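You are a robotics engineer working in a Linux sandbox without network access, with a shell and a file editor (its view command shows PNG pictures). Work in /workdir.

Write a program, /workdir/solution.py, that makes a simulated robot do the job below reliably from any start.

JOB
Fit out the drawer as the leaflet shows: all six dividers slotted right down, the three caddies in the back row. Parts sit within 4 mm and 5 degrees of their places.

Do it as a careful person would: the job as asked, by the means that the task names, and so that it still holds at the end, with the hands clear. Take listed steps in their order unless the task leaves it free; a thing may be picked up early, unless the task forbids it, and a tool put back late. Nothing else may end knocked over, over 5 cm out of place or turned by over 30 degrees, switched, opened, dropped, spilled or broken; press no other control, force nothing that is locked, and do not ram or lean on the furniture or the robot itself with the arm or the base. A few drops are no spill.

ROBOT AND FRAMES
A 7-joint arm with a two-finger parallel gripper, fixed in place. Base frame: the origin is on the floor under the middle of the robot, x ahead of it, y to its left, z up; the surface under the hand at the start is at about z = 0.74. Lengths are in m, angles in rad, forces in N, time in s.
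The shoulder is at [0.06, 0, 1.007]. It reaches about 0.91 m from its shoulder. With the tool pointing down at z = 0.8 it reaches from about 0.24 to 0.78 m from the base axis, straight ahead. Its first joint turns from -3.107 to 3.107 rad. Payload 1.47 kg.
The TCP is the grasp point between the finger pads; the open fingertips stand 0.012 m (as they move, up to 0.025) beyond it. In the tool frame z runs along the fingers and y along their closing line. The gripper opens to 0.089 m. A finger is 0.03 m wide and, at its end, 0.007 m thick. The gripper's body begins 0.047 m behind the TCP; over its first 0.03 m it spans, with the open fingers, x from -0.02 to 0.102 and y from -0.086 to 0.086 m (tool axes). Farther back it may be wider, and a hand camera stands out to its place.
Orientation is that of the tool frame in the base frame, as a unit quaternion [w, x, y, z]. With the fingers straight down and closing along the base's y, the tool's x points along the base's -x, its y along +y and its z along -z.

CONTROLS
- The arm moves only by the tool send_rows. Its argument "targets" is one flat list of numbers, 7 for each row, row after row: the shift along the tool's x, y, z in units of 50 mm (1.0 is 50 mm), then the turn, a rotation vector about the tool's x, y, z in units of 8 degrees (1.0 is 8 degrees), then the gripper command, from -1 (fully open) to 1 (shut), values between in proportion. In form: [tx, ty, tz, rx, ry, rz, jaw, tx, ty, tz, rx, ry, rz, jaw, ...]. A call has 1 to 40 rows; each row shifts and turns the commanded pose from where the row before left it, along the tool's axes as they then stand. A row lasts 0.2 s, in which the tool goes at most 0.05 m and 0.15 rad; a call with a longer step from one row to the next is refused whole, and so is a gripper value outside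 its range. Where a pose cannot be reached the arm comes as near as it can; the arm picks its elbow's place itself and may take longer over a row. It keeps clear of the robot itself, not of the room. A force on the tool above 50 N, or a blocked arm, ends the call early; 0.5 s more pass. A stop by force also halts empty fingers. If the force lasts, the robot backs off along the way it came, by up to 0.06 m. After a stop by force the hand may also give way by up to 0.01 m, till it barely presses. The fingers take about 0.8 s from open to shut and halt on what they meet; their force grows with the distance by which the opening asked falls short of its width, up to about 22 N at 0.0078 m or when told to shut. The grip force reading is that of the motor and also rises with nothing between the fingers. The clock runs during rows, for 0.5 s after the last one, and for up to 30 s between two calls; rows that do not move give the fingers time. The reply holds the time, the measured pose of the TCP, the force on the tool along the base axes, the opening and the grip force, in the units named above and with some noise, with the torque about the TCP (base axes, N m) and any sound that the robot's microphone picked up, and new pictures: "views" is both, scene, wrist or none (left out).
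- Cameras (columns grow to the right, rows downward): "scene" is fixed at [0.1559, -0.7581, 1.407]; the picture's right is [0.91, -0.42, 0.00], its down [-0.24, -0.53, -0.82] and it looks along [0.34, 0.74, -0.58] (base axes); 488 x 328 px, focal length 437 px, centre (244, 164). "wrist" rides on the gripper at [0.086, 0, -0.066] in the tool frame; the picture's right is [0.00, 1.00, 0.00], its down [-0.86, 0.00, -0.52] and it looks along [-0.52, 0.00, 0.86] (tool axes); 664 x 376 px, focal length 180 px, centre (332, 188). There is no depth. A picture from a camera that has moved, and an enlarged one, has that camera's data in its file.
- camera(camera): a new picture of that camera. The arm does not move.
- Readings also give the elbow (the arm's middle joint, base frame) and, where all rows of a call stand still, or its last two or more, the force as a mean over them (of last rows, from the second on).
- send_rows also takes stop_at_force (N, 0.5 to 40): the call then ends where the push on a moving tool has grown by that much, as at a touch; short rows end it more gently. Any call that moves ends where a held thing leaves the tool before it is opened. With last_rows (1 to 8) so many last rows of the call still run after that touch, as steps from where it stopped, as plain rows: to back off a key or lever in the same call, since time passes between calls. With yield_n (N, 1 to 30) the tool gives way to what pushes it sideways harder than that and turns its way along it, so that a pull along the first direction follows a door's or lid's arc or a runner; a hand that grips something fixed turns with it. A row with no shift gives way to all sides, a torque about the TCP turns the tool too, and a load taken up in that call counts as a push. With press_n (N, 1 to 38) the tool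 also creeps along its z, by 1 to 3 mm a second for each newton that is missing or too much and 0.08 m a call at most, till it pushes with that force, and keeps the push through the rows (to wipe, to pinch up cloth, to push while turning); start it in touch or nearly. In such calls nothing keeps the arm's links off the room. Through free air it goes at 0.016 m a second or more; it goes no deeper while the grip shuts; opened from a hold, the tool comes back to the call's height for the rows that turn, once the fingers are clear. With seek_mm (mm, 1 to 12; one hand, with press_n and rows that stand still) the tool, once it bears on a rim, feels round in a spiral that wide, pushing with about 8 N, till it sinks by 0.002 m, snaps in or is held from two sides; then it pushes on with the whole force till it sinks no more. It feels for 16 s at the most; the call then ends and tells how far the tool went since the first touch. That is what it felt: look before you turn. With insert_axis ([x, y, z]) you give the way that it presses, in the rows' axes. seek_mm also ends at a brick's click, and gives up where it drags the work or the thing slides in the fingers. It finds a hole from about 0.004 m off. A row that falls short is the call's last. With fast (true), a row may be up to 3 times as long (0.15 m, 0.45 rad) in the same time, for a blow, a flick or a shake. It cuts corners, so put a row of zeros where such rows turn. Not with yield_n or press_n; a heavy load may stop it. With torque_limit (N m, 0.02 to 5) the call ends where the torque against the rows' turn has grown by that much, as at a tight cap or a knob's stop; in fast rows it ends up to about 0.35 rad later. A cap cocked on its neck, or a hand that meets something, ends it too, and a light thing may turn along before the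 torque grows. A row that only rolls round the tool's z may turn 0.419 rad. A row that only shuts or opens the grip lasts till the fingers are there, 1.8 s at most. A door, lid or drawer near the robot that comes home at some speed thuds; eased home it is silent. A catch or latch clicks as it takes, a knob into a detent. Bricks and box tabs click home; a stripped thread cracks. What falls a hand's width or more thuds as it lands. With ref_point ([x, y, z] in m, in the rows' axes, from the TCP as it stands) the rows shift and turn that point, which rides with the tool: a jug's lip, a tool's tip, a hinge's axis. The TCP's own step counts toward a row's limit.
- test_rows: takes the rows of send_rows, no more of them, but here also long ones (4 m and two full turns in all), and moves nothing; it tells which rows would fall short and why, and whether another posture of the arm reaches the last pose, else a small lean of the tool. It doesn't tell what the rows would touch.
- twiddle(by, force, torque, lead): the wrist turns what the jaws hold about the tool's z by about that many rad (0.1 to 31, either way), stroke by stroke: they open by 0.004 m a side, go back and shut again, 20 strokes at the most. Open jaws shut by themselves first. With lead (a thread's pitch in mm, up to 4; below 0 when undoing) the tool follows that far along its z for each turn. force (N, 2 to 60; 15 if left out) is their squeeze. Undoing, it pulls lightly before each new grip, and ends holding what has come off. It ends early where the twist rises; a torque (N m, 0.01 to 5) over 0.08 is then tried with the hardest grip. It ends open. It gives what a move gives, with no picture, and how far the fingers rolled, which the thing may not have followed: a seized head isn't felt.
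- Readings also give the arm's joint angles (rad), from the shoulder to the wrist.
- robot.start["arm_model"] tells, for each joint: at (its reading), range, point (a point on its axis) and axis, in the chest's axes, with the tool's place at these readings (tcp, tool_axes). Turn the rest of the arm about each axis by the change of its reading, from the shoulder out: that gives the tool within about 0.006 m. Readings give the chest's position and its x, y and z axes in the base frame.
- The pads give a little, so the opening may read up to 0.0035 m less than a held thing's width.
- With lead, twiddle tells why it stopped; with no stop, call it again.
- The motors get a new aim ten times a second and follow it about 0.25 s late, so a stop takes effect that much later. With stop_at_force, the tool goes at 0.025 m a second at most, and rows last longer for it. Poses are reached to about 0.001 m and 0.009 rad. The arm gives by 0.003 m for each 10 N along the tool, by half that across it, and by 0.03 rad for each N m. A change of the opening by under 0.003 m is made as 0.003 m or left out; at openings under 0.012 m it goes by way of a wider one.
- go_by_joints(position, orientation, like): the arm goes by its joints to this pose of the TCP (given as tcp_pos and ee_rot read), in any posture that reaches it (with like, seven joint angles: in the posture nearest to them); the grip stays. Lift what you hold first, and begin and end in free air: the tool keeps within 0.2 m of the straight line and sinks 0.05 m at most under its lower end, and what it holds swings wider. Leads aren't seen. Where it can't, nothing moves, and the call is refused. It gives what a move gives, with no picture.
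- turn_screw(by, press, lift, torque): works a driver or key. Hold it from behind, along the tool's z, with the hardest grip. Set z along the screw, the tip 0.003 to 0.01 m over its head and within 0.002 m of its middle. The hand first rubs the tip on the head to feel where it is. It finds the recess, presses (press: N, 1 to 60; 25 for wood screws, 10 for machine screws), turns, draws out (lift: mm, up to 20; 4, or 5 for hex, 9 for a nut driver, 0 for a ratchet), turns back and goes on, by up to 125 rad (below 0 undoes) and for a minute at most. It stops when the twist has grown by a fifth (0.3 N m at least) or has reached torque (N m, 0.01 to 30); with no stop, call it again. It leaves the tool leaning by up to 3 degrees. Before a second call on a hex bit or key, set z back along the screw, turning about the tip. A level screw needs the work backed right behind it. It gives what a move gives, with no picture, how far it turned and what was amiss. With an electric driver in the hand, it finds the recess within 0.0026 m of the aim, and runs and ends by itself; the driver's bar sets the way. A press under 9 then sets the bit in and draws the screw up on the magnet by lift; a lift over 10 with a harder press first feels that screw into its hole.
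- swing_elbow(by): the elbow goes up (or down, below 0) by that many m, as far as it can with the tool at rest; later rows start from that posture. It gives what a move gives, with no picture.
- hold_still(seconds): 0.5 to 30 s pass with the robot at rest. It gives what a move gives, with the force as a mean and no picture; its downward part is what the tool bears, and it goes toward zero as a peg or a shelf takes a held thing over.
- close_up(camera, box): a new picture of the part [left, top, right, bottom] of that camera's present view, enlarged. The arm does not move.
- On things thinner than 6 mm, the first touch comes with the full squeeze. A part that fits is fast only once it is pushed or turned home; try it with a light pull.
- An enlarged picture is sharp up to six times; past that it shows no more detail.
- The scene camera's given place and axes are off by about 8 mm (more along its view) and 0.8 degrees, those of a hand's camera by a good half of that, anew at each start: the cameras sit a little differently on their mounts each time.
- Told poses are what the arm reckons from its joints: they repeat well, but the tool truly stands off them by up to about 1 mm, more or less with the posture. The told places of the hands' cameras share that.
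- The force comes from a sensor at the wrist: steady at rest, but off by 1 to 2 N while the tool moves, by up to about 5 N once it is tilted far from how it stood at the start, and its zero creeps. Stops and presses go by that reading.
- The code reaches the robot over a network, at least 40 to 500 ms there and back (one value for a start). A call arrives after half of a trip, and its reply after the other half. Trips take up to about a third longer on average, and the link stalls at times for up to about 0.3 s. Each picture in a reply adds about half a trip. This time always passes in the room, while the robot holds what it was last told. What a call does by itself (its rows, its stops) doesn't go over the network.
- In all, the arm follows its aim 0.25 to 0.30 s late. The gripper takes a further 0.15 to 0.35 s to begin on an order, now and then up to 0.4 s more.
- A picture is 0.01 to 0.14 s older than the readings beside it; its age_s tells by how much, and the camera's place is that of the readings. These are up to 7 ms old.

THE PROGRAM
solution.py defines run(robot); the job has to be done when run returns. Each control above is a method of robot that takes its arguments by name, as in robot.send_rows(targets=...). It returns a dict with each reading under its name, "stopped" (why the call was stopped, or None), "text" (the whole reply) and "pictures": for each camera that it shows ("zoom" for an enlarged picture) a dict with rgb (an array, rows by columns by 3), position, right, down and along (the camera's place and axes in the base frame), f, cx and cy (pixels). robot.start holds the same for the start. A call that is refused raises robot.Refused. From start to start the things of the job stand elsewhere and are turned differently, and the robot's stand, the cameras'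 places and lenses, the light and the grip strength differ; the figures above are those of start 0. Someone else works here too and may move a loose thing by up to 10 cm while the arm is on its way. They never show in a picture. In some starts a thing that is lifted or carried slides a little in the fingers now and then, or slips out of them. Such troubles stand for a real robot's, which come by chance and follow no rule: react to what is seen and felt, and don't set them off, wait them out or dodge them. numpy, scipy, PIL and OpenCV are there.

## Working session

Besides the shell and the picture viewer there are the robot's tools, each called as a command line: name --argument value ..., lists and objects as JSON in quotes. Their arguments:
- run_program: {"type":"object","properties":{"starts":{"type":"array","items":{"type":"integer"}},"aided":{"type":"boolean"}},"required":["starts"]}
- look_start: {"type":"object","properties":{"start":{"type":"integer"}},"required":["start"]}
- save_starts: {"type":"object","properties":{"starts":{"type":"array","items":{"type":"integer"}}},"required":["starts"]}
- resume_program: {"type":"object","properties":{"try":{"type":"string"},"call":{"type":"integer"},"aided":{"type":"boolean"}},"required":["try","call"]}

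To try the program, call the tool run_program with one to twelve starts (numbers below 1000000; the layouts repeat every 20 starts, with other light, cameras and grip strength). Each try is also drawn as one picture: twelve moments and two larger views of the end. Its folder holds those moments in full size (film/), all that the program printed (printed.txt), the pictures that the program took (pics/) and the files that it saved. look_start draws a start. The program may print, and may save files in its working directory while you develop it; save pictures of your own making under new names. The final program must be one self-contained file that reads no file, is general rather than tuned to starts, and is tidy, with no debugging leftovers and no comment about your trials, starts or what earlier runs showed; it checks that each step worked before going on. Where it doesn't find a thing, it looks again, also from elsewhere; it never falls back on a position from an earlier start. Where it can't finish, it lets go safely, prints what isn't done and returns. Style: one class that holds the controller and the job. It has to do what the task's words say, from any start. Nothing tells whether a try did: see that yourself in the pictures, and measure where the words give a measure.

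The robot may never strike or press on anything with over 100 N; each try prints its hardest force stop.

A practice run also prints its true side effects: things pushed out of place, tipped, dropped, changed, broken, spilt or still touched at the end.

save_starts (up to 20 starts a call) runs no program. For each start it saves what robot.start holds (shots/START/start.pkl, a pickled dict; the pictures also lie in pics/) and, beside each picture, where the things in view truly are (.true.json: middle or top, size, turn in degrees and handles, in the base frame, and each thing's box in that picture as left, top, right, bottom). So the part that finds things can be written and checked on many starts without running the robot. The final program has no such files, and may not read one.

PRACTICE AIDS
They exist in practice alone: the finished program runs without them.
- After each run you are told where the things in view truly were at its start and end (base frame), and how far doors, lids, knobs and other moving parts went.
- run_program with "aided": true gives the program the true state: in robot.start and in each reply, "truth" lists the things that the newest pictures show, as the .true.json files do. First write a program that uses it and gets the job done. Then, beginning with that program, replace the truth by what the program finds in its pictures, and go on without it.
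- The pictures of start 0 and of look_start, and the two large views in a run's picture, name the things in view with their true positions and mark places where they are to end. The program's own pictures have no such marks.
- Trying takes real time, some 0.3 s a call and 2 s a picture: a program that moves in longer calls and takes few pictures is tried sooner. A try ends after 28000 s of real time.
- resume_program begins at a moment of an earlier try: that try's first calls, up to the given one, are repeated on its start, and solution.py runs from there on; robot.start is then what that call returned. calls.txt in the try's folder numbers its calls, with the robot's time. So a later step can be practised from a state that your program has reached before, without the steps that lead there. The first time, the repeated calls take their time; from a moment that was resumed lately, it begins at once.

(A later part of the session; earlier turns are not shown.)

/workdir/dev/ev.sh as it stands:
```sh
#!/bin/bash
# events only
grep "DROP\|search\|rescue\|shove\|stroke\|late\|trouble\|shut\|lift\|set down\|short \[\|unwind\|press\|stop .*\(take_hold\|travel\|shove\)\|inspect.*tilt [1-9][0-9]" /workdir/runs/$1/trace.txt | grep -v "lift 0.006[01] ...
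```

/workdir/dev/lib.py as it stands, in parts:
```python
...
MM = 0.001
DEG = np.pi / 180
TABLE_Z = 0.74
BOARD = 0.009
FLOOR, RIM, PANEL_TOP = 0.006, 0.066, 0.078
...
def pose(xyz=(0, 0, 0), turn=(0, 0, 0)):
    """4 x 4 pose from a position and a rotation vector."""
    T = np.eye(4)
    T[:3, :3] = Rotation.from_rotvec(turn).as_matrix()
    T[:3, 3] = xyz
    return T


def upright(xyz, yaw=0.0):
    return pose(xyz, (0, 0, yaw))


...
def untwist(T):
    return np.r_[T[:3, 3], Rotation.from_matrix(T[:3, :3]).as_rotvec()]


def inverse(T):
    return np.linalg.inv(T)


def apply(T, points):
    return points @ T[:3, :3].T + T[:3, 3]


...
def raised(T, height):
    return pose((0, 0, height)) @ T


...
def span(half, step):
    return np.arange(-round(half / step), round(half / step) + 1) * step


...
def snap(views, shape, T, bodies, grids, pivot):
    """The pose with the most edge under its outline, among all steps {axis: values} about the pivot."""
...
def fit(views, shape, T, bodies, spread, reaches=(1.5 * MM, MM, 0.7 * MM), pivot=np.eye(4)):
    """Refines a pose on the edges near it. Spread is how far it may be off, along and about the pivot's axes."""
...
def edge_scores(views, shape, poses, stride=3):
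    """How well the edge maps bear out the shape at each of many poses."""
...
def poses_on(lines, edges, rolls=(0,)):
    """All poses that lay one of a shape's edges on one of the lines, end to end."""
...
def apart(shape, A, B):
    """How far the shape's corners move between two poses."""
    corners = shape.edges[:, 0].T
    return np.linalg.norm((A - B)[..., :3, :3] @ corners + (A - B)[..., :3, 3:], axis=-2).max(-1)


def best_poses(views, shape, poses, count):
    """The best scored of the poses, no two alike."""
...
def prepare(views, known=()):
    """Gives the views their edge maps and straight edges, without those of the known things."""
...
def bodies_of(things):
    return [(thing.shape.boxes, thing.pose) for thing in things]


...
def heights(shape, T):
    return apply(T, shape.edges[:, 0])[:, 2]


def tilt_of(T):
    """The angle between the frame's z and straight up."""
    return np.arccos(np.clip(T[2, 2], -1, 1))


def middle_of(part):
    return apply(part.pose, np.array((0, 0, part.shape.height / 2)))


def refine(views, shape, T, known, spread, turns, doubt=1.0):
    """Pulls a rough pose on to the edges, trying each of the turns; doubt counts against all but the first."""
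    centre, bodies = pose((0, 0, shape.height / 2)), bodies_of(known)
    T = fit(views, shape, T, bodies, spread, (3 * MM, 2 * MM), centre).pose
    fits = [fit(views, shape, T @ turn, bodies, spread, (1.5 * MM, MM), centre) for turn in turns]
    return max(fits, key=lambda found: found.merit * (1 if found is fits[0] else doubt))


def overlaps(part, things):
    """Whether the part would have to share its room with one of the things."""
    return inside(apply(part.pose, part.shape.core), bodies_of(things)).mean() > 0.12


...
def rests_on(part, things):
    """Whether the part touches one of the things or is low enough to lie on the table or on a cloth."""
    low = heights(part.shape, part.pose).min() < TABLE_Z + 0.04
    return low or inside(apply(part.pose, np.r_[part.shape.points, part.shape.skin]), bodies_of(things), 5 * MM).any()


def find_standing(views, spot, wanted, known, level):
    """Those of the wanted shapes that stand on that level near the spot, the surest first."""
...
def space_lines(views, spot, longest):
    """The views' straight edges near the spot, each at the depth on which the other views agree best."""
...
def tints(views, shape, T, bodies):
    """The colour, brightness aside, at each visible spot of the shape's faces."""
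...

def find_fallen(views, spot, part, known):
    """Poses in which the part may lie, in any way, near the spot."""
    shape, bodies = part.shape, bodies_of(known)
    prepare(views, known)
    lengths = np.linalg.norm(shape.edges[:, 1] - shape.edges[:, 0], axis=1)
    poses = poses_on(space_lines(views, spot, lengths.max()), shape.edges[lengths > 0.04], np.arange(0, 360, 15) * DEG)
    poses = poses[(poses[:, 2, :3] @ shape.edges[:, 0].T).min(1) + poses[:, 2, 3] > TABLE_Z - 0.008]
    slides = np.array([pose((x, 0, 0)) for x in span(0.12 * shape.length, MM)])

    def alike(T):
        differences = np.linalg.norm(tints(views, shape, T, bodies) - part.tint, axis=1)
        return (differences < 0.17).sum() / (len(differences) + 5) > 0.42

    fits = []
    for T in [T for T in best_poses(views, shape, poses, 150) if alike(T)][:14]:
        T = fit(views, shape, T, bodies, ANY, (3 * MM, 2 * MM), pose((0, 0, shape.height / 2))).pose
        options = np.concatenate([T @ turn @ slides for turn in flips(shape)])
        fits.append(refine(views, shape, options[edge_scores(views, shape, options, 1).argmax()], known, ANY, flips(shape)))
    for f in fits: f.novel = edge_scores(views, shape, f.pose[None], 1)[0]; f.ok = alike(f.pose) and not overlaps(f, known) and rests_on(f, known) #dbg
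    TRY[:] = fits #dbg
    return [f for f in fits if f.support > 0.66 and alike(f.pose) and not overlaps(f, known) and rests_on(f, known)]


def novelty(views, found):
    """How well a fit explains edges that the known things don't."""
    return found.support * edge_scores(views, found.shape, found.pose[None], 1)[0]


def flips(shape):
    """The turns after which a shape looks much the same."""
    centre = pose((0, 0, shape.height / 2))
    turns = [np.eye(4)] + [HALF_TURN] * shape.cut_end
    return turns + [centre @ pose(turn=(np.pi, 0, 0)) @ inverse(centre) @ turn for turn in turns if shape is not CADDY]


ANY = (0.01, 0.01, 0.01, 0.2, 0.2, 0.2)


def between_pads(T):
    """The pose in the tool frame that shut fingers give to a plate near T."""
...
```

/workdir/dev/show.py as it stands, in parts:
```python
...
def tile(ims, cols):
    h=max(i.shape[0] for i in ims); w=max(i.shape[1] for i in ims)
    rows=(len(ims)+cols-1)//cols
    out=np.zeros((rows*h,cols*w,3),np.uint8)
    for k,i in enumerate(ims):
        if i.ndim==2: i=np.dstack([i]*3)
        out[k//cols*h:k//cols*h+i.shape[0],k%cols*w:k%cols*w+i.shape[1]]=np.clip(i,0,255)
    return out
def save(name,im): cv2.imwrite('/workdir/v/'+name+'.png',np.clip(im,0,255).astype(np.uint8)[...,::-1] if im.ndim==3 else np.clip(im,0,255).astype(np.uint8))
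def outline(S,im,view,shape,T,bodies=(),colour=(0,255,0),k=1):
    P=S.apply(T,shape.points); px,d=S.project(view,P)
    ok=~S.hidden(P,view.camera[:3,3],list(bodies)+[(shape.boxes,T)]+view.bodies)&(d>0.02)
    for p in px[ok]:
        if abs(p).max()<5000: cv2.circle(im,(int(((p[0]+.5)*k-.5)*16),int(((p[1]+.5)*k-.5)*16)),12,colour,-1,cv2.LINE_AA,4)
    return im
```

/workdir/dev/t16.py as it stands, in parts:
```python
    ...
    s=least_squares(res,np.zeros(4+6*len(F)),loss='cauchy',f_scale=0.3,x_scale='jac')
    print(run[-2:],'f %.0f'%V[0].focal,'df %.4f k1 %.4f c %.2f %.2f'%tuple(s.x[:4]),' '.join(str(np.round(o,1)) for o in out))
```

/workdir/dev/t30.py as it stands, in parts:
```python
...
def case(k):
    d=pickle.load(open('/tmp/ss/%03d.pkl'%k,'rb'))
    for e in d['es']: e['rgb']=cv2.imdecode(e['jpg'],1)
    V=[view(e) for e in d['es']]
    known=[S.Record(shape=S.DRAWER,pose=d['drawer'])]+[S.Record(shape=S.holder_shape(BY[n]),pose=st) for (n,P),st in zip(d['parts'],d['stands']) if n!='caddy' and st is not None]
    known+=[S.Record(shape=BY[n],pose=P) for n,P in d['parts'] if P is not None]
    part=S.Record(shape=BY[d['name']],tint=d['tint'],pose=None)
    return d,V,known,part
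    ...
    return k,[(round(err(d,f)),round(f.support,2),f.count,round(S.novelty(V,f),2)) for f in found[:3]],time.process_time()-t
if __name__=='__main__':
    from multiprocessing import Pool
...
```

```bash
cd /workdir; bash dev/ev.sh 046_start7 1 400 | grep -v "search\|stroke\|shove\|inspect.*tilt 9[01]" | sed -n 1,48p; echo; bash dev/ev.sh 046_start18 1 400 | sed -n '/DROP short/,$p' | grep -v "search\|stroke\|shove" | head -42; cat /tmp/bash_jobs.1000/04346a817d5b/stdout
```

```text
 lift 0.0059 0.8
 DROP long d 39
 inspect 0.59 168 at [ -9.73 202.61 15. ] tilt 11
 rescue cost 53 rest tilt 0 [ 20. -144. 66.] w 6 open 0.024 tilts [30, 0] tcp [ 0. 0. 65.5] z [ 0. 0. -1.]
 shut 0.0105 [-3.5, 3.7, -0.7]
 lift 0.0101 1.1
 lift 0.009 2.1
 stop 68 166.7 MAIN/do_step/rescue/lift/move stopped in row 3: the force on the tool changed by as much a []
 late [-0.4 -4.44 1.32 12.87 1.17 0.78]
 short [-0.47 -4.37 1.62 12.87 1.17 0.78] [ 0.7 0.66 0.68 1.48 -0.82 1.49 -2.39]
! trouble 172.2 long divider the arm fell short
! unwind 172.2 [ 0.7 0.66 0.68 1.48 -0.82 1.49 -2.39]
 inspect 0.44 156 at [ -6.21 184.69 54.73] tilt 26
 rescue cost 116 rest tilt 0 [ 20. -144. 66.] w 6 open 0.038 tilts [42, 30] tcp [109.25 0. 58.17] z [-0.5 -0. -0.87]
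 shut 0.0246 [-1.1, -6.4, 7.9]
 lift 0.0199 -3.5
 lift 0.0148 -2.8
 stop 249 836.9 MAIN/do_step/rescue/lift/move stopped in row 3: the force on the tool changed by as much a []
! trouble 840.5 long divider the long divider didn't come up freely
 inspect 0.24 82 at [-79.54 207.59 -5.08] tilt 55
 rescue cost 141 rest tilt 0 [ 20. -144. 66.] w 6 open 0.038 tilts [40, 60] tcp [123.57 0. 29.25] z [-0.87 -0. -0.5 ]
 shut 0.0222 [-0.7, -8.5, 7.1]
 lift 0.0199 -2.0
 lift 0.0164 -1.8
 stop 274 905.7 MAIN/do_step/rescue/lift/move stopped in row 4: the force on the tool changed by as much a []
! trouble 909.8 long divider the long divider didn't come up freely
 inspect 0.30 75 at [-104.26 208.9 -21.62] tilt 70
 rescue cost 167 rest tilt 0 [-124. 0. 66.] w 6 open 0.038 tilts [40, 60] tcp [-110.17 0. 57.25] z [ 0.87 0. -0.5 ]
 shut 0.0289 [-1.4, -6.2, 5.1]
 lift 0.0257 -4.0
 lift 0.0207 -2.7
 stop 339 992.3 MAIN/do_step/rescue/lift/move stopped in row 4: the force on the tool changed by as much a []
! trouble 995.7 long divider the long divider didn't come up freely
 inspect 0.12 30 at [-96.32 217.42 -16.53] tilt 72
 inspect 0.90 273 at [-67.16 199.43 1.56] tilt 42
 rescue cost 56 rest tilt 0 [ 20. -144. 66.] w 6 open 0.028 tilts [27, 30] tcp [16.75 0. 58.17] z [ 0.5 0. -0.87]
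 shut 0.0156 [2.7, -7.5, 9.3]
 lift 0.0117 0.5
 lift 0.0059 0.5
 set down [0.75 0.33 2.22] 0.0059 [1.8, -1.8, 2.1]
 lift 0.0059 0.5
 late [ 1.96 72.25 -8.22 1.49 1.58 1.05]
 short [ 2.14 72.6 -8.07 1.49 1.58 1.05] [ 3.06 -1.04 -1.61 1.87 -1.29 1.24 1. ]
! trouble 1147.6 long divider the arm fell short
! unwind 1147.6 [ 3.06 -1.04 -1.61 1.87 -1.29 1.24 1. ]
 lift 0.0059 0.8
 DROP long d 460
 rescue cost 60 rest tilt 0 [ 20. -144. 66.] w 6 open 0.024 tilts [30, 0] tcp [-18. 0. 65.5] z [ 0. 0. -1.]

 DROP short 961
 inspect 0.78 147 at [ 20.08 -152.2 12.58] tilt 90
 rescue cost 278 rest tilt 90 [ 29. -75. 92.39] w 6 open 0.031 tilts [33, 55] tcp [-58.2 0. 28. ] z [1. 0. 0.]
 shut 0.0147 [4.7, -1.3, 4.9]
 lift 0.012 -2.7
 lift 0.008 -2.2
 stop 980 2616.7 MAIN/do_step/rescue/lift/move stopped in row 4: the force on the tool changed by as much a []
! trouble 2619.3 short divider the short divider didn't come up freely
 inspect 0.46 89 at [ 34.22 -151.05 18.09] tilt 94
 inspect 0.79 149 at [ 26.93 -151.47 13.8 ] tilt 90
 rescue cost 308 rest tilt 90 [ 29. -75. 92.39] w 6 open 0.031 tilts [32, 55] tcp [-58.2 0. 28. ] z [1. 0. 0.]
 shut 0.0147 [4.4, -1.2, 4.8]
 lift 0.012 -2.5
 lift 0.008 -2.2
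 stop 1004 2665.2 MAIN/do_step/rescue/lift/move stopped in row 3: the force on the tool changed by as much a []
! trouble 2667.8 short divider the short divider didn't come up freely
 inspect 0.18 37 at [ 44.67 -155.66 19.62] tilt 88
 inspect 0.85 134 at [ 40.09 -151.38 16.62] tilt 89
 inspect 0.92 142 at [ 75.72 -152.02 12.72] tilt 90
 rescue cost 278 rest tilt 90 [ 29. -75. 92.39] w 6 open 0.031 tilts [33, 55] tcp [58.2 0. 28. ] z [-1. 0. 0.]
 shut 0.0155 [1.7, -0.5, 4.9]
 lift 0.0124 -2.7
 lift 0.0084 -2.0
 stop 1045 2747.8 MAIN/do_step/rescue/lift/move stopped in row 2: the force on the tool changed by as much a []
! trouble 2751.0 short divider the short divider didn't come up freely
 inspect 0.46 94 at [ 58.9 -151.51 19.54] tilt 95
 inspect 0.86 134 at [ 65.32 -151.52 14.03] tilt 89
 rescue cost 149 rest tilt 0 [124. -0. 66.] w 6 open 0.031 tilts [33, 60] tcp [56.93 0. 32.75] z [-0.87 -0. -0.5 ]
 shut 0.0097 [1.9, 0.0, 5.0]
 stop 1067 2785.3 MAIN/do_step/rescue/lift/move stopped in row 2: the held thing left the tool; the commande []
! trouble 2785.3 short divider stopped in row 2: the held thing left the tool; the commanded pose is now the me
 inspect 0.84 135 at [ 89.61 -154.26 10.83] tilt 90
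 inspect 0.89 145 at [ 93.83 -155.05 10.61] tilt 90
 inspect 0.84 138 at [ 94.53 -154.94 10.61] tilt 90
 inspect 0.83 135 at [ 94.8 -154.39 10.11] tilt 89
 inspect 0.87 143 at [ 94.95 -154.41 10.25] tilt 89
 late [ 58.98 32.64 91.65 -1312.38 178.76 2288.99]
 short [ 59.17 32.45 91.39 -1314.54 179.39 2287.84] [-0.42 1.29 0.01 0.38 -0.37 2.18 2.63]
! trouble 3000.8 short divider the arm fell short
! unwind 3000.8 [-0.42 1.29 0.01 0.38 -0.37 2.18 2.63]
 inspect 0.84 142 at [ 104.05 -152.55 4.07] tilt 91
 inspect 0.86 145 at [ 103.88 -152.58 2.54] tilt 89
```

```bash
cd /workdir; grep -n "stop " runs/046_start18/trace.txt | grep -v "changed by\|insert\|held thing" | cut -c1-200; grep -n -B8 -A3 "58.98" runs/046_start18/trace.txt | cut -c1-220; cat /tmp/bash_jobs.1000/04346a817d5b/stdout
```

```text
435:   stop 796 2204.4 MAIN/do_step/shove/move stopped in row 4: the force on the tool passed its limit at  []
312-  inspect [-0.04  0.03  0.32  4.99  0.84  0.67] 0.86 226 at [  44.23 -159.15   17.13] tilt 90
313-  home? [354.77 142.39  48.41]
314-  shove press_n [15.    0.   -0.01] tip [  43.71 -187.15   29.92] y [0.02 1.   0.  ] lean 30 to [  61.13 -159.03   16.92] 90
315-    stroke [-3.4, 0.4, 8.5] [-5.63 -1.3  -3.33]
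316-    drawer [ 0.02  0.1  -0.23 -0.22  0.61  1.14] 0.93 508 [0.13 0.12 0.27]
317-  search ['0.94 392 1.01', '0.94 392 1.01', '0.94 392 1.01', '0.94 392 1.01', '0.94 392 1.01']
318-    drawer [ 0.1  -0.47  0.15 -0.04  0.41 -0.75] 0.89 191 [0.15 0.15 0.33]
319-  joints [ 0.62 -0.17 -1.21  2.46 -0.04  0.52 -0.55]
320:  inspect [-0.19  0.79  0.58  5.09 -0.95  0.84] 0.82 222 at [  44.31 -158.98   17.05] tilt 90
321-  home? [354.53 142.46  48.02]
322-  shove press_n [15.    0.   -0.01] tip [  43.78 -186.98   30.08] y [ 1.   -0.02 -0.  ] lean 30 to [  60.03 -158.52   16.52] 90
323-    stroke [-1.6, -1.1, 5.5] [ 0.08  2.52 -4.05]
--
636-    drawer [-0.22 -0.23 -0.12 -0.62 -0.18  0.65] 0.94 420 [0.13 0.15 0.31]
637-  search ['0.91 225 0.54', '0.91 225 0.54', '0.91 225 0.54', '0.91 225 0.54', '0.75 133 0.43']
638-    drawer [-0.04 -0.11 -0.29 -0.2  -0.31  0.81] 0.99 107 [0.25 0.17 0.34]
639-  joints [-0.61  0.01  0.07  2.4   0.26  0.52 -0.75]
640-  inspect [-0.12  0.2  -0.21  5.79 -1.19 -4.13] 0.87 143 at [  94.95 -154.41   10.25] tilt 89
641-  home? [351.77 204.69  61.85]
642-  shove stop_at_force [24.    0.   -0.01] tip [  26.49 -204.37   29.58] y [0. 1. 0.] lean 45 to [ 118.99 -154.43    3.22] 90
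643-    stroke [2.6, -1.2, 0.1] [-0.03 -0.09 -0.87]
644:  late [   58.98    32.64    91.65 -1312.38   178.76  2288.99]
645-  short [   59.17    32.45    91.39 -1314.54   179.39  2287.84] [-0.42  1.29  0.01  0.38 -0.37  2.18  2.63]
646-! trouble 3000.8 short divider the arm fell short
647-! unwind 3000.8 [-0.42  1.29  0.01  0.38 -0.37  2.18  2.63]
```

```bash
cd /workdir; sed -n 428,444p runs/046_start18/trace.txt | cut -c1-220; sed -n 790,799p runs/046_start18/calls.txt | cut -c1-260; grep -n "" runs/046_start18/calls.txt | sed -n 1148,1166p | cut -c1-200
```

```text
    drawer [ 0.06 -0.39 -0.11 -0.59  0.61  0.57] 0.92 509 [0.13 0.12 0.27]
  search ['0.94 462 1.04', '0.94 462 1.04', '0.93 416 1.03', '0.94 462 1.04', '0.93 419 1.03']
    drawer [-0.03 -0.33  0.1  -0.27  0.37  0.19] 0.89 193 [0.14 0.15 0.32]
  joints [-0.32 -0.06 -0.26  2.45  0.24  0.55 -0.76]
  inspect [ -0.31  -1.07  -0.48 -45.54   1.39   1.48] 0.66 180 at [  43.86 -156.78   15.53] tilt 87
  home? [354.33 142.6   46.78]
  shove press_n [15.    0.   -0.01] tip [  43.88 -184.75   29.92] y [ 0. -1. -0.] lean 30 to [  58.1  -157.04   16.66] 90
   stop 796 2204.4 MAIN/do_step/shove/move stopped in row 4: the force on the tool passed its limit at  []
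    stroke [3.0, -0.2, -0.4] [-12.99   0.31  -3.76]
    drawer [-0.02 -0.42 -0.03 -0.52  0.71  0.8 ] 0.91 529 [0.12 0.11 0.26]
  search ['0.90 401 1.02', '0.90 401 1.02', '0.90 401 1.02', '0.90 401 1.02', '0.90 401 1.02']
    drawer [ 0.14 -0.34 -0.28  0.02  0.15  0.34] 0.91 198 [0.15 0.15 0.33]
  joints [-0.54 -0.06 -0.03  2.45  0.27  0.55 -0.79]
  inspect [-0.16 -0.24  0.03 -3.85  1.36  2.05] 0.81 218 at [  45.   -157.13   16.87] tilt 90
  home? [354.43 143.67  48.1 ]
  shove press_n [15.    0.   -0.01] tip [  44.97 -185.14   30.  ] y [ 1. -0. -0.] lean 30 to [  59.68 -157.34   16.95] 90
    stroke [1.7, -0.5, 2.8] [ 0.31  3.31 -3.12]
790 2185.4 s close_up
791 2187.1 s send_rows
792 2187.1 s close_up
793 2198.0 s send_rows
794 2199.8 s send_rows
795 2203.1 s send_rows
796 2204.4 s send_rows
797 2205.2 s send_rows
798 2206.7 s send_rows
799 2207.9 s send_rows
1148:1148 2988.2 s send_rows
1149:1149 2991.5 s send_rows
1150:1150 2994.6 s send_rows
1151:1151 2995.4 s send_rows
1152:1152 2996.8 s send_rows
1153:1153 2998.1 s send_rows
1154:1154 2999.2 s send_rows
1155:1155 3000.8 s hold_still
1156:1156 3002.1 s send_rows
1157:1157 3005.9 s go_by_joints
1158:1158 3008.2 s send_rows
1159:1159 3008.2 s close_up
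1160:1160 3009.9 s send_rows
1161:1161 3010.0 s close_up
1162:1162 3012.1 s send_rows
1163:1163 3012.2 s close_up
1164:1164 3021.9 s send_rows
1165:1165 3022.0 s close_up
1166:1166 3023.7 s send_rows
```

```bash
cat /tmp/bash_jobs.1000/04346a817d5b/stdout /tmp/bash_jobs.1000/04346a817d5b/stderr
```

```text
6 029_start29 96 long d near [  20. -144.  125.] [(105.0, 0.82, 524.0, 0.84), (105.0, 0.82, 524.0, 0.83), (105.0, 0.81, 523.0, 0.83)]
7 029_start29 125 long d near [  24. -175.  132.] [(104.0, 0.81, 524.0, 0.91), (193.0, 0.67, 438.0, 0.51)]
13 039_start0 277 short  near [ -72. -181.   40.] []
31 039_start4 74 long d near [ -7. 199.  28.] []
38 039_start5 74 long d near [ -6. 199.  27.] []
48 046_start1 42 long d near [ -7. 169.  25.] []
49 046_start1 48 long d near [ -7. 169.  25.] []
55 046_start10 111 long d near [ -5. 168.  26.] []
57 046_start10 134 long d near [  5. 167.  24.] [(280.0, 0.86, 162.0, 0.39), (280.0, 0.85, 160.0, 0.39), (280.0, 0.86, 162.0, 0.39)]
58 046_start10 144 long d near [  5. 167.  24.] [(263.0, 0.66, 118.0, 0.43), (261.0, 0.67, 113.0, 0.43), (24.0, 0.57, 320.0, 0.17)]
68 046_start12 205 full-w near [-13. 188.  28.] [(306.0, 0.74, 178.0, 0.63), (278.0, 0.72, 168.0, 0.62), (3.0, 0.66, 412.0, 0.6)]
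167 046_start5 844 middle near [ -39. -164.   28.] [(15.0, 0.69, 201.0, 0.26), (15.0, 0.72, 207.0, 0.26), (16.0, 0.7, 209.0, 0.25)]
191 046_start7 674 middle near [ -13. -163.   28.] [(234.0, 0.73, 106.0, 0.41)]
192 046_start7 684 middle near [ -13. -163.   28.] []
194 046_start7 707 middle near [ -96. -164.   28.] []
195 046_start7 713 middle near [ -95. -164.   28.] []
204 046_start7 782 middle near [ -96. -164.   28.] []
165 of 182 cpu/case 12.4

real	19m8.187s
user	37m33.919s
sys	0m6.091s
```

```bash
cd /workdir/dev; cat > t31.py <<'EOF'
from t30 import *
def truepose(d,V,known,part):
    t=d['truth']; sh=part.shape; c=S.pose((0,0,sh.height/2)); best=[]
    for s in (1,-1):
        for h in (0,1):
            T=S.upright(t['centre'],t['yaw']*S.DEG)@S.pose(turn=(s*t.get('tilt',0)*S.DEG,0,0))@S.upright((0,0,0),h*np.pi)@S.inverse(c)
            T=S.snap(V,sh,T,S.bodies_of(known),{0:S.span(0.003,S.MM),1:S.span(0.002,S.MM),2:S.span(0.002,S.MM)},np.eye(4))
            best.append(S.fit(V,sh,T,S.bodies_of(known),(0.002,)*3+(0.02,0.005,0.005),(1.5*S.MM,S.MM),c))
    return max(best,key=lambda f:f.merit)
if __name__=='__main__':
  ims=[]
  for k in map(int,sys.argv[1:]):
    d,V,known,part=case(k); f=truepose(d,V,known,part); B=S.bodies_of(known); sh=part.shape
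    S.prepare(V,known)
    df=np.linalg.norm(S.tints(V,sh,f.pose,B)-part.tint,axis=1); tm=np.median(S.tints(V,sh,f.pose,B),0)-part.tint
    lengths = np.linalg.norm(sh.edges[:, 1] - sh.edges[:, 0], axis=1)
    poses = S.poses_on(S.space_lines(V, d['spot'], lengths.max()), sh.edges[lengths > 0.04], np.arange(0, 360, 15) * S.DEG)
    gap=np.min([S.apart(sh,poses,f.pose@t) for t in S.flips(sh)],0); sc=S.edge_scores(V,sh,poses); b=np.argsort(gap)[:20]; b=b[sc[b].argmax()]
    print(k,d['name'][:5],'tilt',d['truth'].get('tilt'),'sup %.2f n %d/%d'%(f.support,f.count,len(sh.points)),'alike %.2f n %d'%((df<0.17).sum()/(len(df)+5),len(df)),'dt',tm,'score %.2f'%S.edge_scores(V,sh,f.pose[None])[0],'top %.2f'%sc.max(),'gap %.0f sc %.2f rank %d of %d'%(gap[b]*1000,sc[b],(sc>sc[b]).sum(),len(sc)),'ovl',S.overlaps(f,known))
    v=V[1]; ims.append(outline(S,v.rgb.copy(),v,sh,f.pose,B))
  save('a',tile(ims,3))
EOF
python t31.py 48 55 57 31 13 167 191 194 68
```

```text
48 long  tilt 34 sup 0.79 n 339/414 alike 0.97 n 315 dt [-0.06 -0.07] score 0.18 top 0.26 gap 13 sc 0.14 rank 623 of 160128 ovl False
55 long  tilt 33 sup 0.80 n 321/414 alike 0.98 n 245 dt [-0.04 -0.07] score 0.26 top 0.19 gap 14 sc 0.15 rank 84 of 154368 ovl False
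57 long  tilt 35 sup 0.87 n 328/414 alike 0.98 n 295 dt [-0.04 -0.06] score 0.15 top 0.18 gap 7 sc 0.11 rank 482 of 153984 ovl False
31 long  tilt 19 sup 0.86 n 364/414 alike 0.98 n 308 dt [-0.03 -0.02] score 0.26 top 0.20 gap 4 sc 0.20 rank 2 of 148032 ovl False
13 short tilt 70 sup 0.24 n 60/166 alike 0.64 n 154 dt [-0.01 -0.01] score 0.01 top 0.09 gap 42 sc 0.06 rank 186 of 69312 ovl False
167 middl tilt 20 sup 0.95 n 306/294 alike 0.94 n 214 dt [-0.01 -0.  ] score 0.17 top 0.15 gap 6 sc 0.15 rank 0 of 83712 ovl False
191 middl tilt 19 sup 0.76 n 343/294 alike 0.91 n 328 dt [-0.   -0.01] score 0.12 top 0.18 gap 4 sc 0.12 rank 76 of 81216 ovl False
194 middl tilt 20 sup 0.82 n 397/294 alike 0.92 n 332 dt [-0.   -0.01] score 0.19 top 0.19 gap 3 sc 0.13 rank 211 of 85632 ovl False
68 full- tilt 5 sup 0.98 n 580/416 alike 0.88 n 418 dt [-0.    0.01] score 0.39 top 0.29 gap 6 sc 0.29 rank 1 of 133056 ovl False
```

View /workdir/v/a.png

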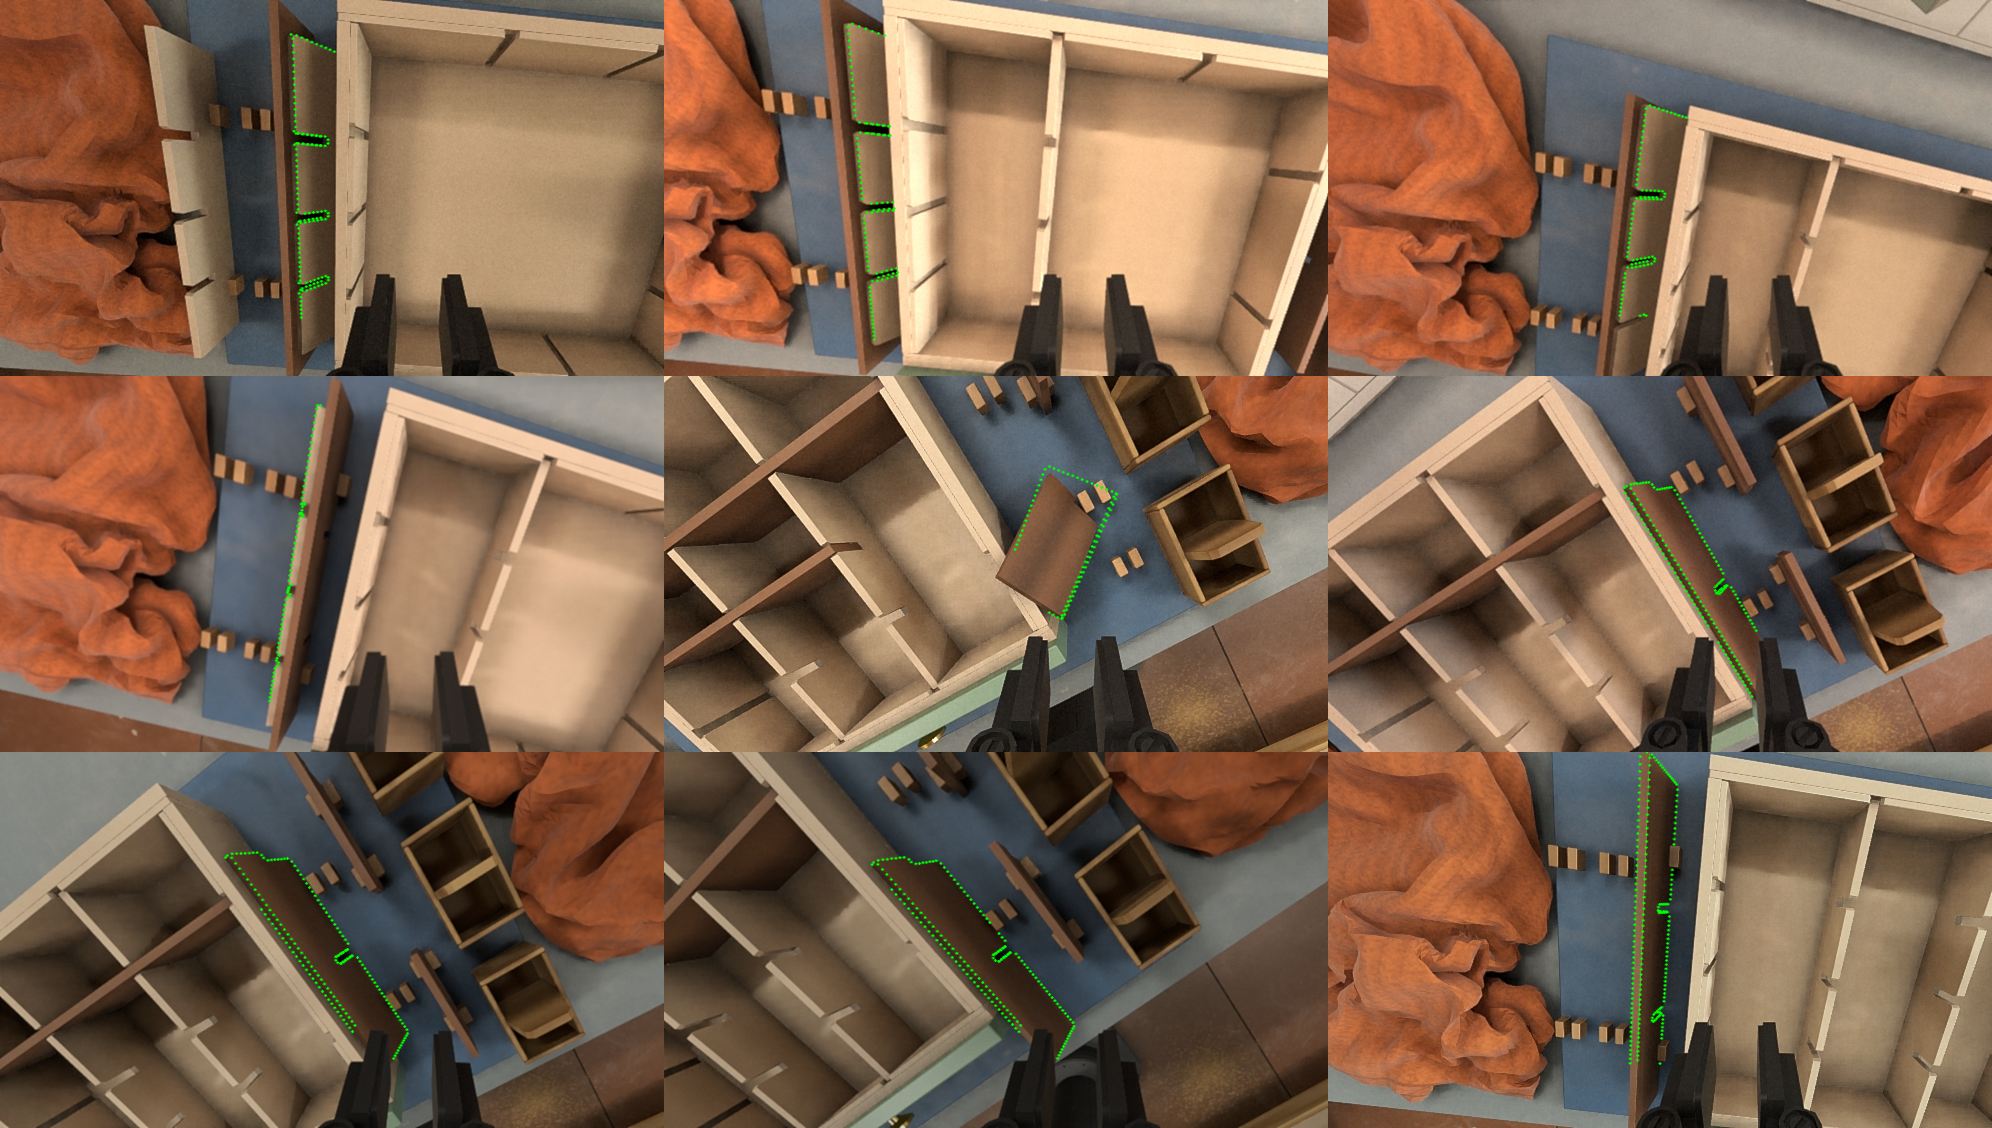

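```bash
cd /workdir/dev; cat > t32.py <<'EOF'
from t30 import *
ims=[]
def best(k):
    d,V,known,part=case(k)
    if hasattr(S,'find_lost'): found=S.find_lost(V,d['spot'],part,known)
    else:
        found=[f for lv in (0,S.FLOOR,-S.BOARD) for f in S.find_standing(V,d['spot'],[part.shape],known,d['drawer'][2,3]+lv)]+S.find_fallen(V,d['spot'],part,known)
        found.sort(key=lambda f:-S.novelty(V,f))
    if not found: return []
    f=found[0]; print(k,S.apply(S.inverse(d['drawer']),S.middle_of(f))*1000,round(S.tilt_of(f.pose)/S.DEG),f.support,f.count)
    return [outline(S,v.rgb.copy(),v,part.shape,f.pose,S.bodies_of(known)) for v in V]
if __name__=='__main__':
    from multiprocessing import Pool
    with Pool(2) as p: save('a',tile(sum(p.map(best,list(map(int,sys.argv[1:]))),[]),3))
EOF
python t32.py 57 68 191 6
```

```text
57 [258.17  49.32   7.52] 58 0.8617021276595744 162
191 [-240.63 -211.08    6.91] 128 0.7310344827586207 106
68 [-239.75  391.96    8.22] 133 0.7355371900826446 178
6 [ 23.94 -62.97  58.49] 14 0.8161993769470405 524
```

View /workdir/v/a.png

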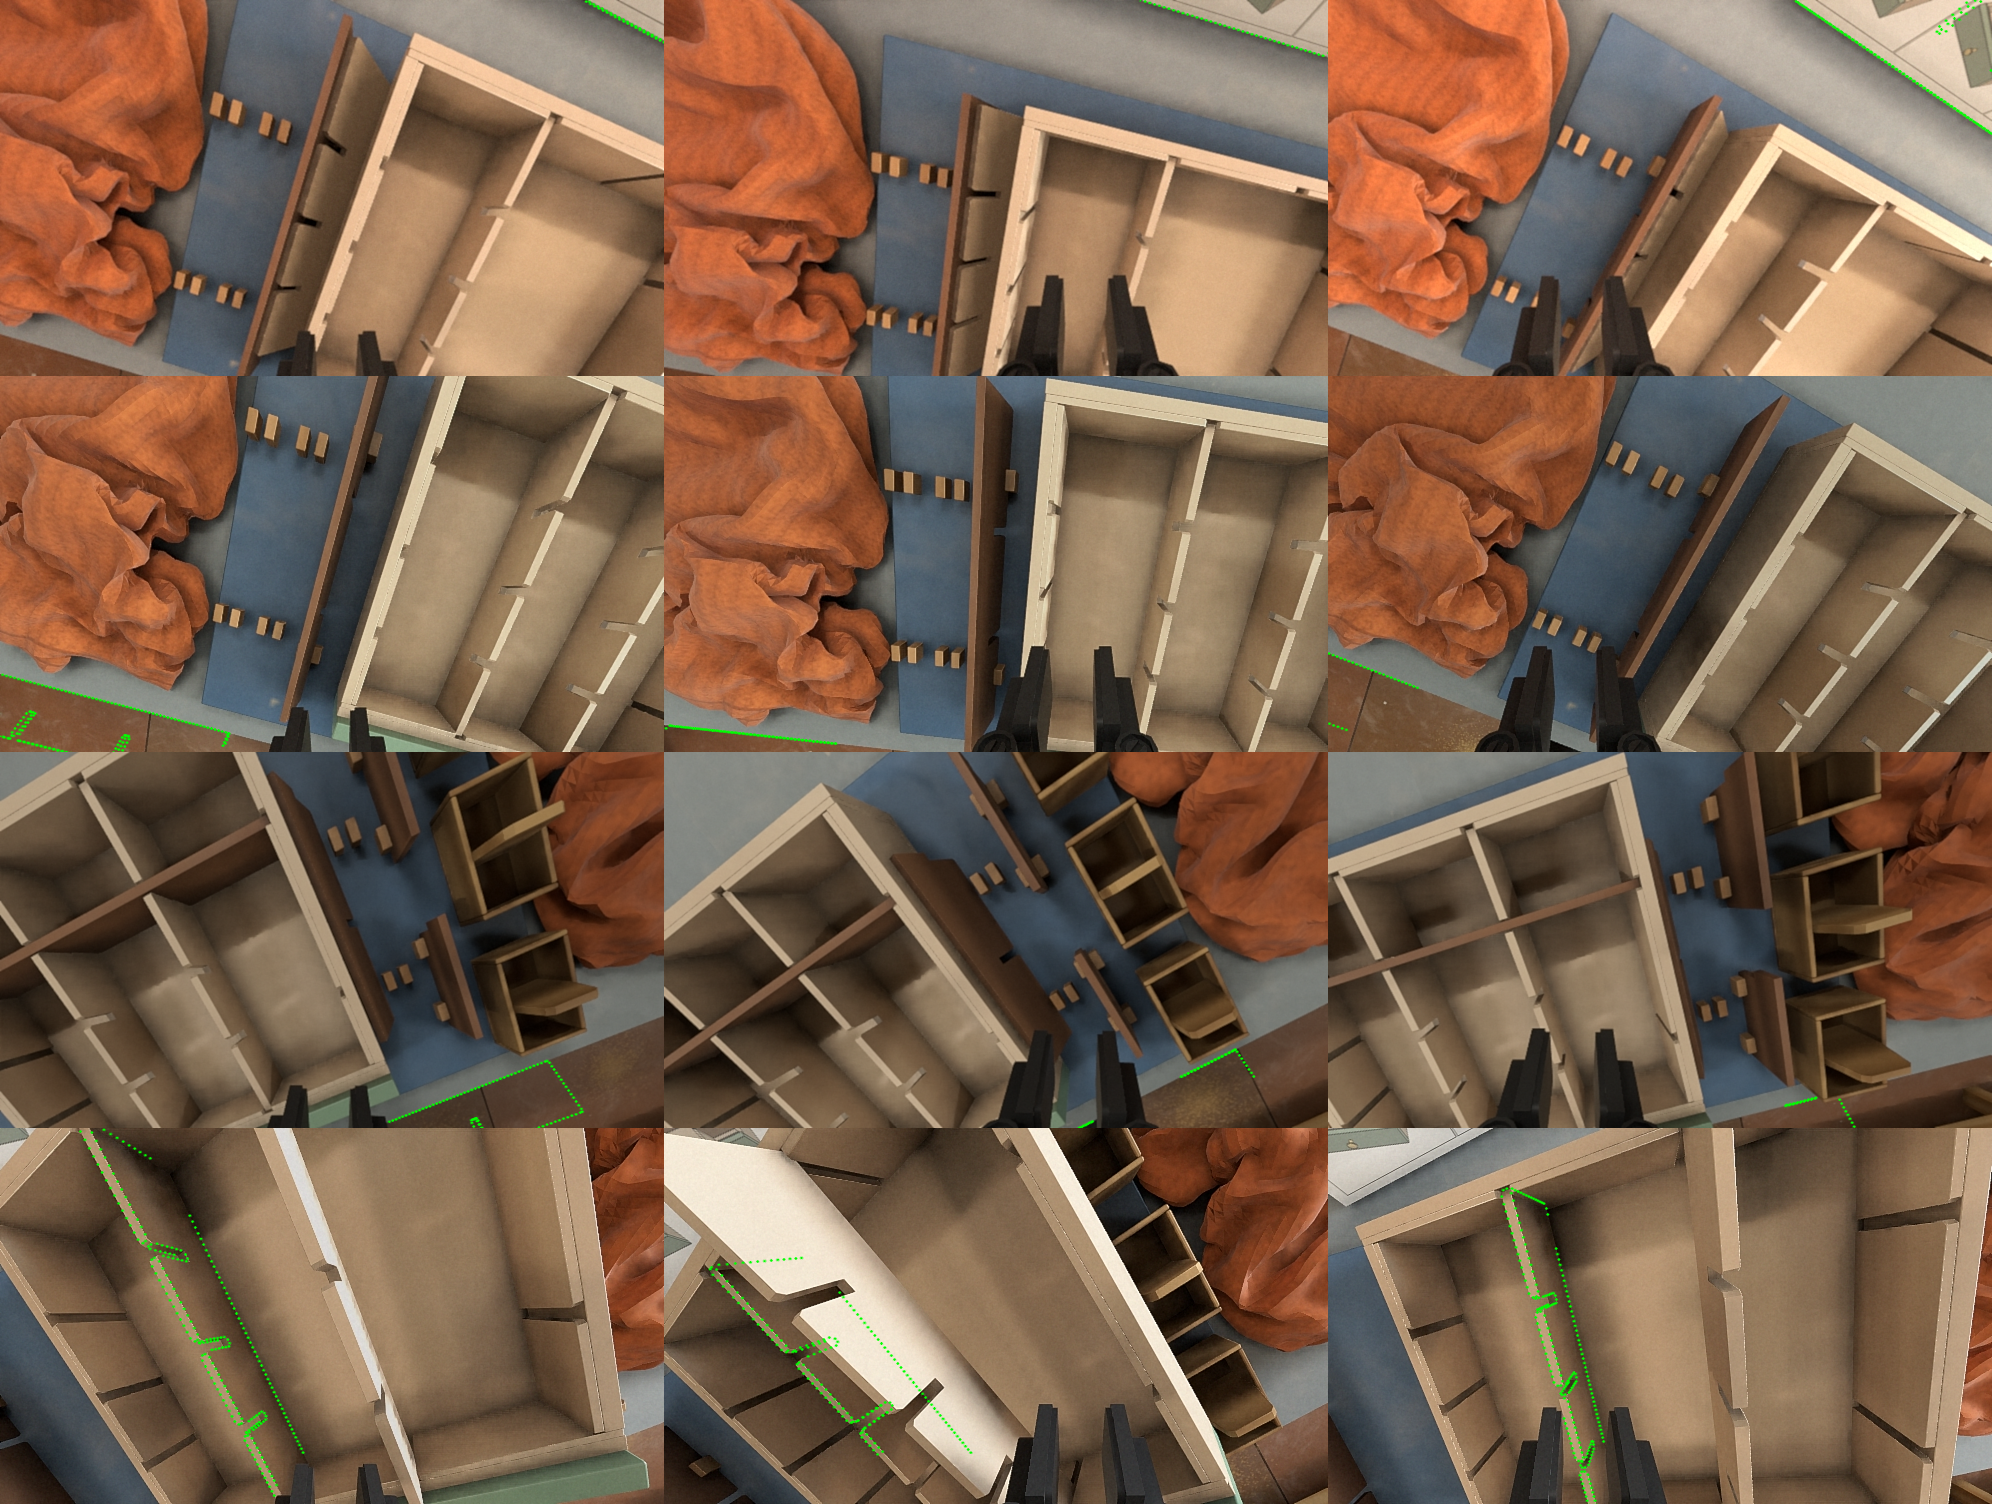

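```bash
cd /workdir/dev; cp lib.py lib_v5.py; cp job.py job_v5.py; python - <<'EOF'
s=open('lib.py').read()
a=s.index('def find_fallen('); b=s.index('def novelty(')
new='''def poses_anyhow(views, spot, shape):
    """Poses that lay one of the shape's longer edges, at any roll, on an edge seen near the spot."""
    lengths = np.linalg.norm(shape.edges[:, 1] - shape.edges[:, 0], axis=1)
    return poses_on(space_lines(views, spot, lengths.max()), shape.edges[lengths > 0.04], np.arange(0, 360, 15) * DEG)


def poses_lengthwise(shape, board, side):
    """Poses in which the shape leans or lies lengthwise on that side of the drawer, on the board or on the holders."""
    rolls = [pose(turn=(roll, 0, 0)) for roll in span(90 * DEG, 5 * DEG)]
    rests = np.array([raised(T, level - heights(shape, T).min()) for T in rolls for level in (0, HOLDER_TOP)])
    shifts = np.array([pose((x, side * y, 0)) for x in span(0.1, 0.2 * shape.length) for y in np.arange(0.15, 0.28, 2 * MM)])
    return (board @ shifts[:, None] @ rests).reshape(-1, 4, 4)


def find_lost(views, spot, part, known, board):
    """Poses in which the part may stand or lie near the spot, the likeliest first."""
    shape, bodies, centre = part.shape, bodies_of(known), pose((0, 0, part.shape.height / 2))
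    found = [f for level in (0, FLOOR, -BOARD) for f in find_standing(views, spot, [shape], known, board[2, 3] + level)]
    slides = np.array([turn @ pose((x, 0, 0)) for turn in flips(shape) for x in span(0.12 * shape.length, MM)])
    prepare(views, known)

    def is_possible(T):
        guess = Record(shape=shape, pose=T)
        if overlaps(guess, known):
            return False
        differences = np.linalg.norm(tints(views, shape, T, bodies) - part.tint, axis=1)
        return (differences < 0.17).sum() / (len(differences) + 5) > 0.42

    def likeliest(poses, count):
        above_table = (poses[:, 2, :3] @ shape.edges[:, 0].T).min(1) + poses[:, 2, 3] > TABLE_Z - 0.008
        in_line_with_board = np.abs((inverse(board) @ poses @ centre)[:, 0, 3]) < 0.195
        return islice(filter(is_possible, best_poses(views, shape, poses[above_table & in_line_with_board], 150)), count)

    def slid(T):
        return T @ slides[edge_scores(views, shape, T @ slides, 1).argmax()]

    fits = [refine(views, shape, slid(fit(views, shape, T, bodies, ANY, (3 * MM, 2 * MM), centre).pose), known, ANY, flips(shape))
            for T in likeliest(poses_anyhow(views, spot, shape), 14)]
    fits += [fit(views, shape, slid(T), bodies, LEANING, (1.5 * MM, 1.5 * MM, MM), centre)
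             for T in likeliest(poses_lengthwise(shape, board, np.sign(apply(inverse(board), spot)[1])), 8)]
    found += [f for f in fits if f.support > 0.66 and is_possible(f.pose) and rests_on(f, known)]
    return sorted(found, key=lambda f: -novelty(views, f))


'''
s=s[:a]+new+s[b:]
s=s.replace("ANY = (0.01, 0.01, 0.01, 0.2, 0.2, 0.2)\n","ANY = (0.01, 0.01, 0.01, 0.2, 0.2, 0.2)\nLEANING = (0.005, 0.002, 0.002, 0.05, 0.02, 0.02)\nHOLDER_TOP = 0.014\n")
open('lib.py','w').write(s)
for f in ('t30.py','t32.py'):
    t=open(f).read().replace("S.find_lost(V,d['spot'],part,known)","S.find_lost(V,d['spot'],part,known,d['drawer'])"); open(f,'w').write(t)
EOF
time python t30.py 13 31 38 48 49 55 57 58 68 167 191 192 194 195 204
```

```text
13 039_start0 277 short  near [ -72. -181.   40.] [(1.0, 0.87, 316.0, 0.41), (1.0, 0.87, 316.0, 0.41)]
31 039_start4 74 long d near [ -7. 199.  28.] [(1.0, 0.87, 367.0, 0.68)]
38 039_start5 74 long d near [ -6. 199.  27.] [(1.0, 0.92, 494.0, 0.72), (1.0, 0.92, 494.0, 0.72)]
48 046_start1 42 long d near [ -7. 169.  25.] []
49 046_start1 48 long d near [ -7. 169.  25.] [(1.0, 0.84, 346.0, 0.31)]
55 046_start10 111 long d near [ -5. 168.  26.] [(2.0, 0.81, 325.0, 0.62), (2.0, 0.79, 316.0, 0.6), (57.0, 0.67, 231.0, 0.33)]
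57 046_start10 134 long d near [  5. 167.  24.] [(2.0, 0.87, 330.0, 0.39), (2.0, 0.86, 327.0, 0.39), (38.0, 0.74, 258.0, 0.38)]
58 046_start10 144 long d near [  5. 167.  24.] [(1.0, 0.77, 281.0, 0.43), (24.0, 0.57, 320.0, 0.17), (27.0, 0.56, 300.0, 0.16)]
68 046_start12 205 full-w near [-13. 188.  28.] [(1.0, 0.98, 581.0, 1.15), (38.0, 0.83, 470.0, 0.74), (10.0, 0.79, 460.0, 0.74)]
167 046_start5 844 middle near [ -39. -164.   28.] [(2.0, 0.94, 303.0, 0.5), (13.0, 0.69, 222.0, 0.3), (17.0, 0.69, 230.0, 0.29)]
191 046_start7 674 middle near [ -13. -163.   28.] [(0.0, 0.69, 325.0, 0.3), (0.0, 0.71, 335.0, 0.28), (1.0, 0.71, 333.0, 0.28)]
192 046_start7 684 middle near [ -13. -163.   28.] [(1.0, 0.83, 400.0, 0.47)]
194 046_start7 707 middle near [ -96. -164.   28.] [(1.0, 0.83, 407.0, 0.49), (1.0, 0.83, 400.0, 0.48), (1.0, 0.82, 399.0, 0.48)]
195 046_start7 713 middle near [ -95. -164.   28.] [(1.0, 0.86, 266.0, 0.39), (1.0, 0.86, 264.0, 0.38)]
204 046_start7 782 middle near [ -96. -164.   28.] [(1.0, 0.85, 265.0, 0.38), (1.0, 0.85, 264.0, 0.38), (4.0, 0.74, 172.0, 0.23)]
14 of 15 cpu/case 14.1
real	2m1.375s
user	3m30.770s
sys	0m1.288s
```

```bash
cd /workdir/dev; cat > t33.py <<'EOF'
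from t31 import *
for k in map(int,sys.argv[1:]):
    d,V,known,part=case(k); f=truepose(d,V,known,part); B=S.bodies_of(known); sh=part.shape; board=d['drawer']
    S.prepare(V,known); c=S.pose((0,0,0.028))
    P=S.poses_lengthwise(sh,board,np.sign(S.apply(S.inverse(board),d['spot'])[1]))
    slides = np.array([turn @ S.pose((x, 0, 0)) for turn in S.flips(sh) for x in S.span(0.12 * sh.length, S.MM)])
    print('true',S.untwist(S.inverse(board)@f.pose@c)*1000,S.edge_scores(V,sh,f.pose[None]),len(P))
    n=0
    for i,T in enumerate(S.best_poses(V,sh,P,150)):
        if S.overlaps(S.Record(shape=sh,pose=T),known): continue
        sc=S.edge_scores(V,sh,T@slides,1); T2=T@slides[sc.argmax()]
        g=S.fit(V,sh,T2,B,S.LEANING,(1.5*S.MM,1.5*S.MM,S.MM),c)
        print(i,np.round(S.untwist(S.inverse(board)@T@c)*1000)[:4],'%.2f %.2f'%(S.edge_scores(V,sh,T[None])[0],sc.max()),'-> err %.0f sup %.2f nov %.2f'%(err(d,g),g.support,S.novelty(V,g)))
        n+=1
        if n>17: break
EOF
python t33.py 48
```

```text
true [  -7.22  168.8    24.57 -603.65    0.64    1.32] [0.18] 24420
1 [  0. 194.  28.  87.] 0.17 0.61 -> err 31 sup 0.63 nov 0.33
2 [-49. 195.  28. 175.] 0.15 0.60 -> err 31 sup 0.69 nov 0.54
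7 [ 49. 194.  28.  87.] 0.14 0.54 -> err 36 sup 0.64 nov 0.34
8 [ -0. 199.  28. 262.] 0.14 0.49 -> err 34 sup 0.45 nov 0.25
11 [-49. 199.  28. 262.] 0.13 0.51 -> err 32 sup 0.47 nov 0.27
12 [-97. 195.  28. 175.] 0.13 0.49 -> err 65 sup 0.65 nov 0.42
16 [   0.  173.   34. -873.] 0.12 0.46 -> err 12 sup 0.53 nov 0.29
20 [ 49. 199.  28. 262.] 0.11 0.45 -> err 42 sup 0.45 nov 0.22
22 [ 97. 194.  28.  87.] 0.11 0.44 -> err 83 sup 0.58 nov 0.25
31 [ -0. 192.  42. -87.] 0.10 0.35 -> err 32 sup 0.56 nov 0.23
32 [    0.   177.    10. -1309.] 0.10 0.33 -> err 17 sup 0.17 nov 0.02
33 [ 97. 182.  28. -87.] 0.10 0.41 -> err 76 sup 0.48 nov 0.20
36 [  49.  173.   34. -873.] 0.10 0.34 -> err 60 sup 0.42 nov 0.18
37 [-49. 194.  28. -87.] 0.09 0.37 -> err 28 sup 0.42 nov 0.16
38 [    0.   180.    22. -1396.] 0.09 0.29 -> err 10 sup 0.27 nov 0.07
39 [  0. 194.  28. -87.] 0.09 0.40 -> err 25 sup 0.44 nov 0.20
44 [-97. 199.  28. 262.] 0.09 0.43 -> err 71 sup 0.42 nov 0.20
45 [   49.   177.    10. -1309.] 0.09 0.33 -> err 54 sup 0.12 nov 0.02
```

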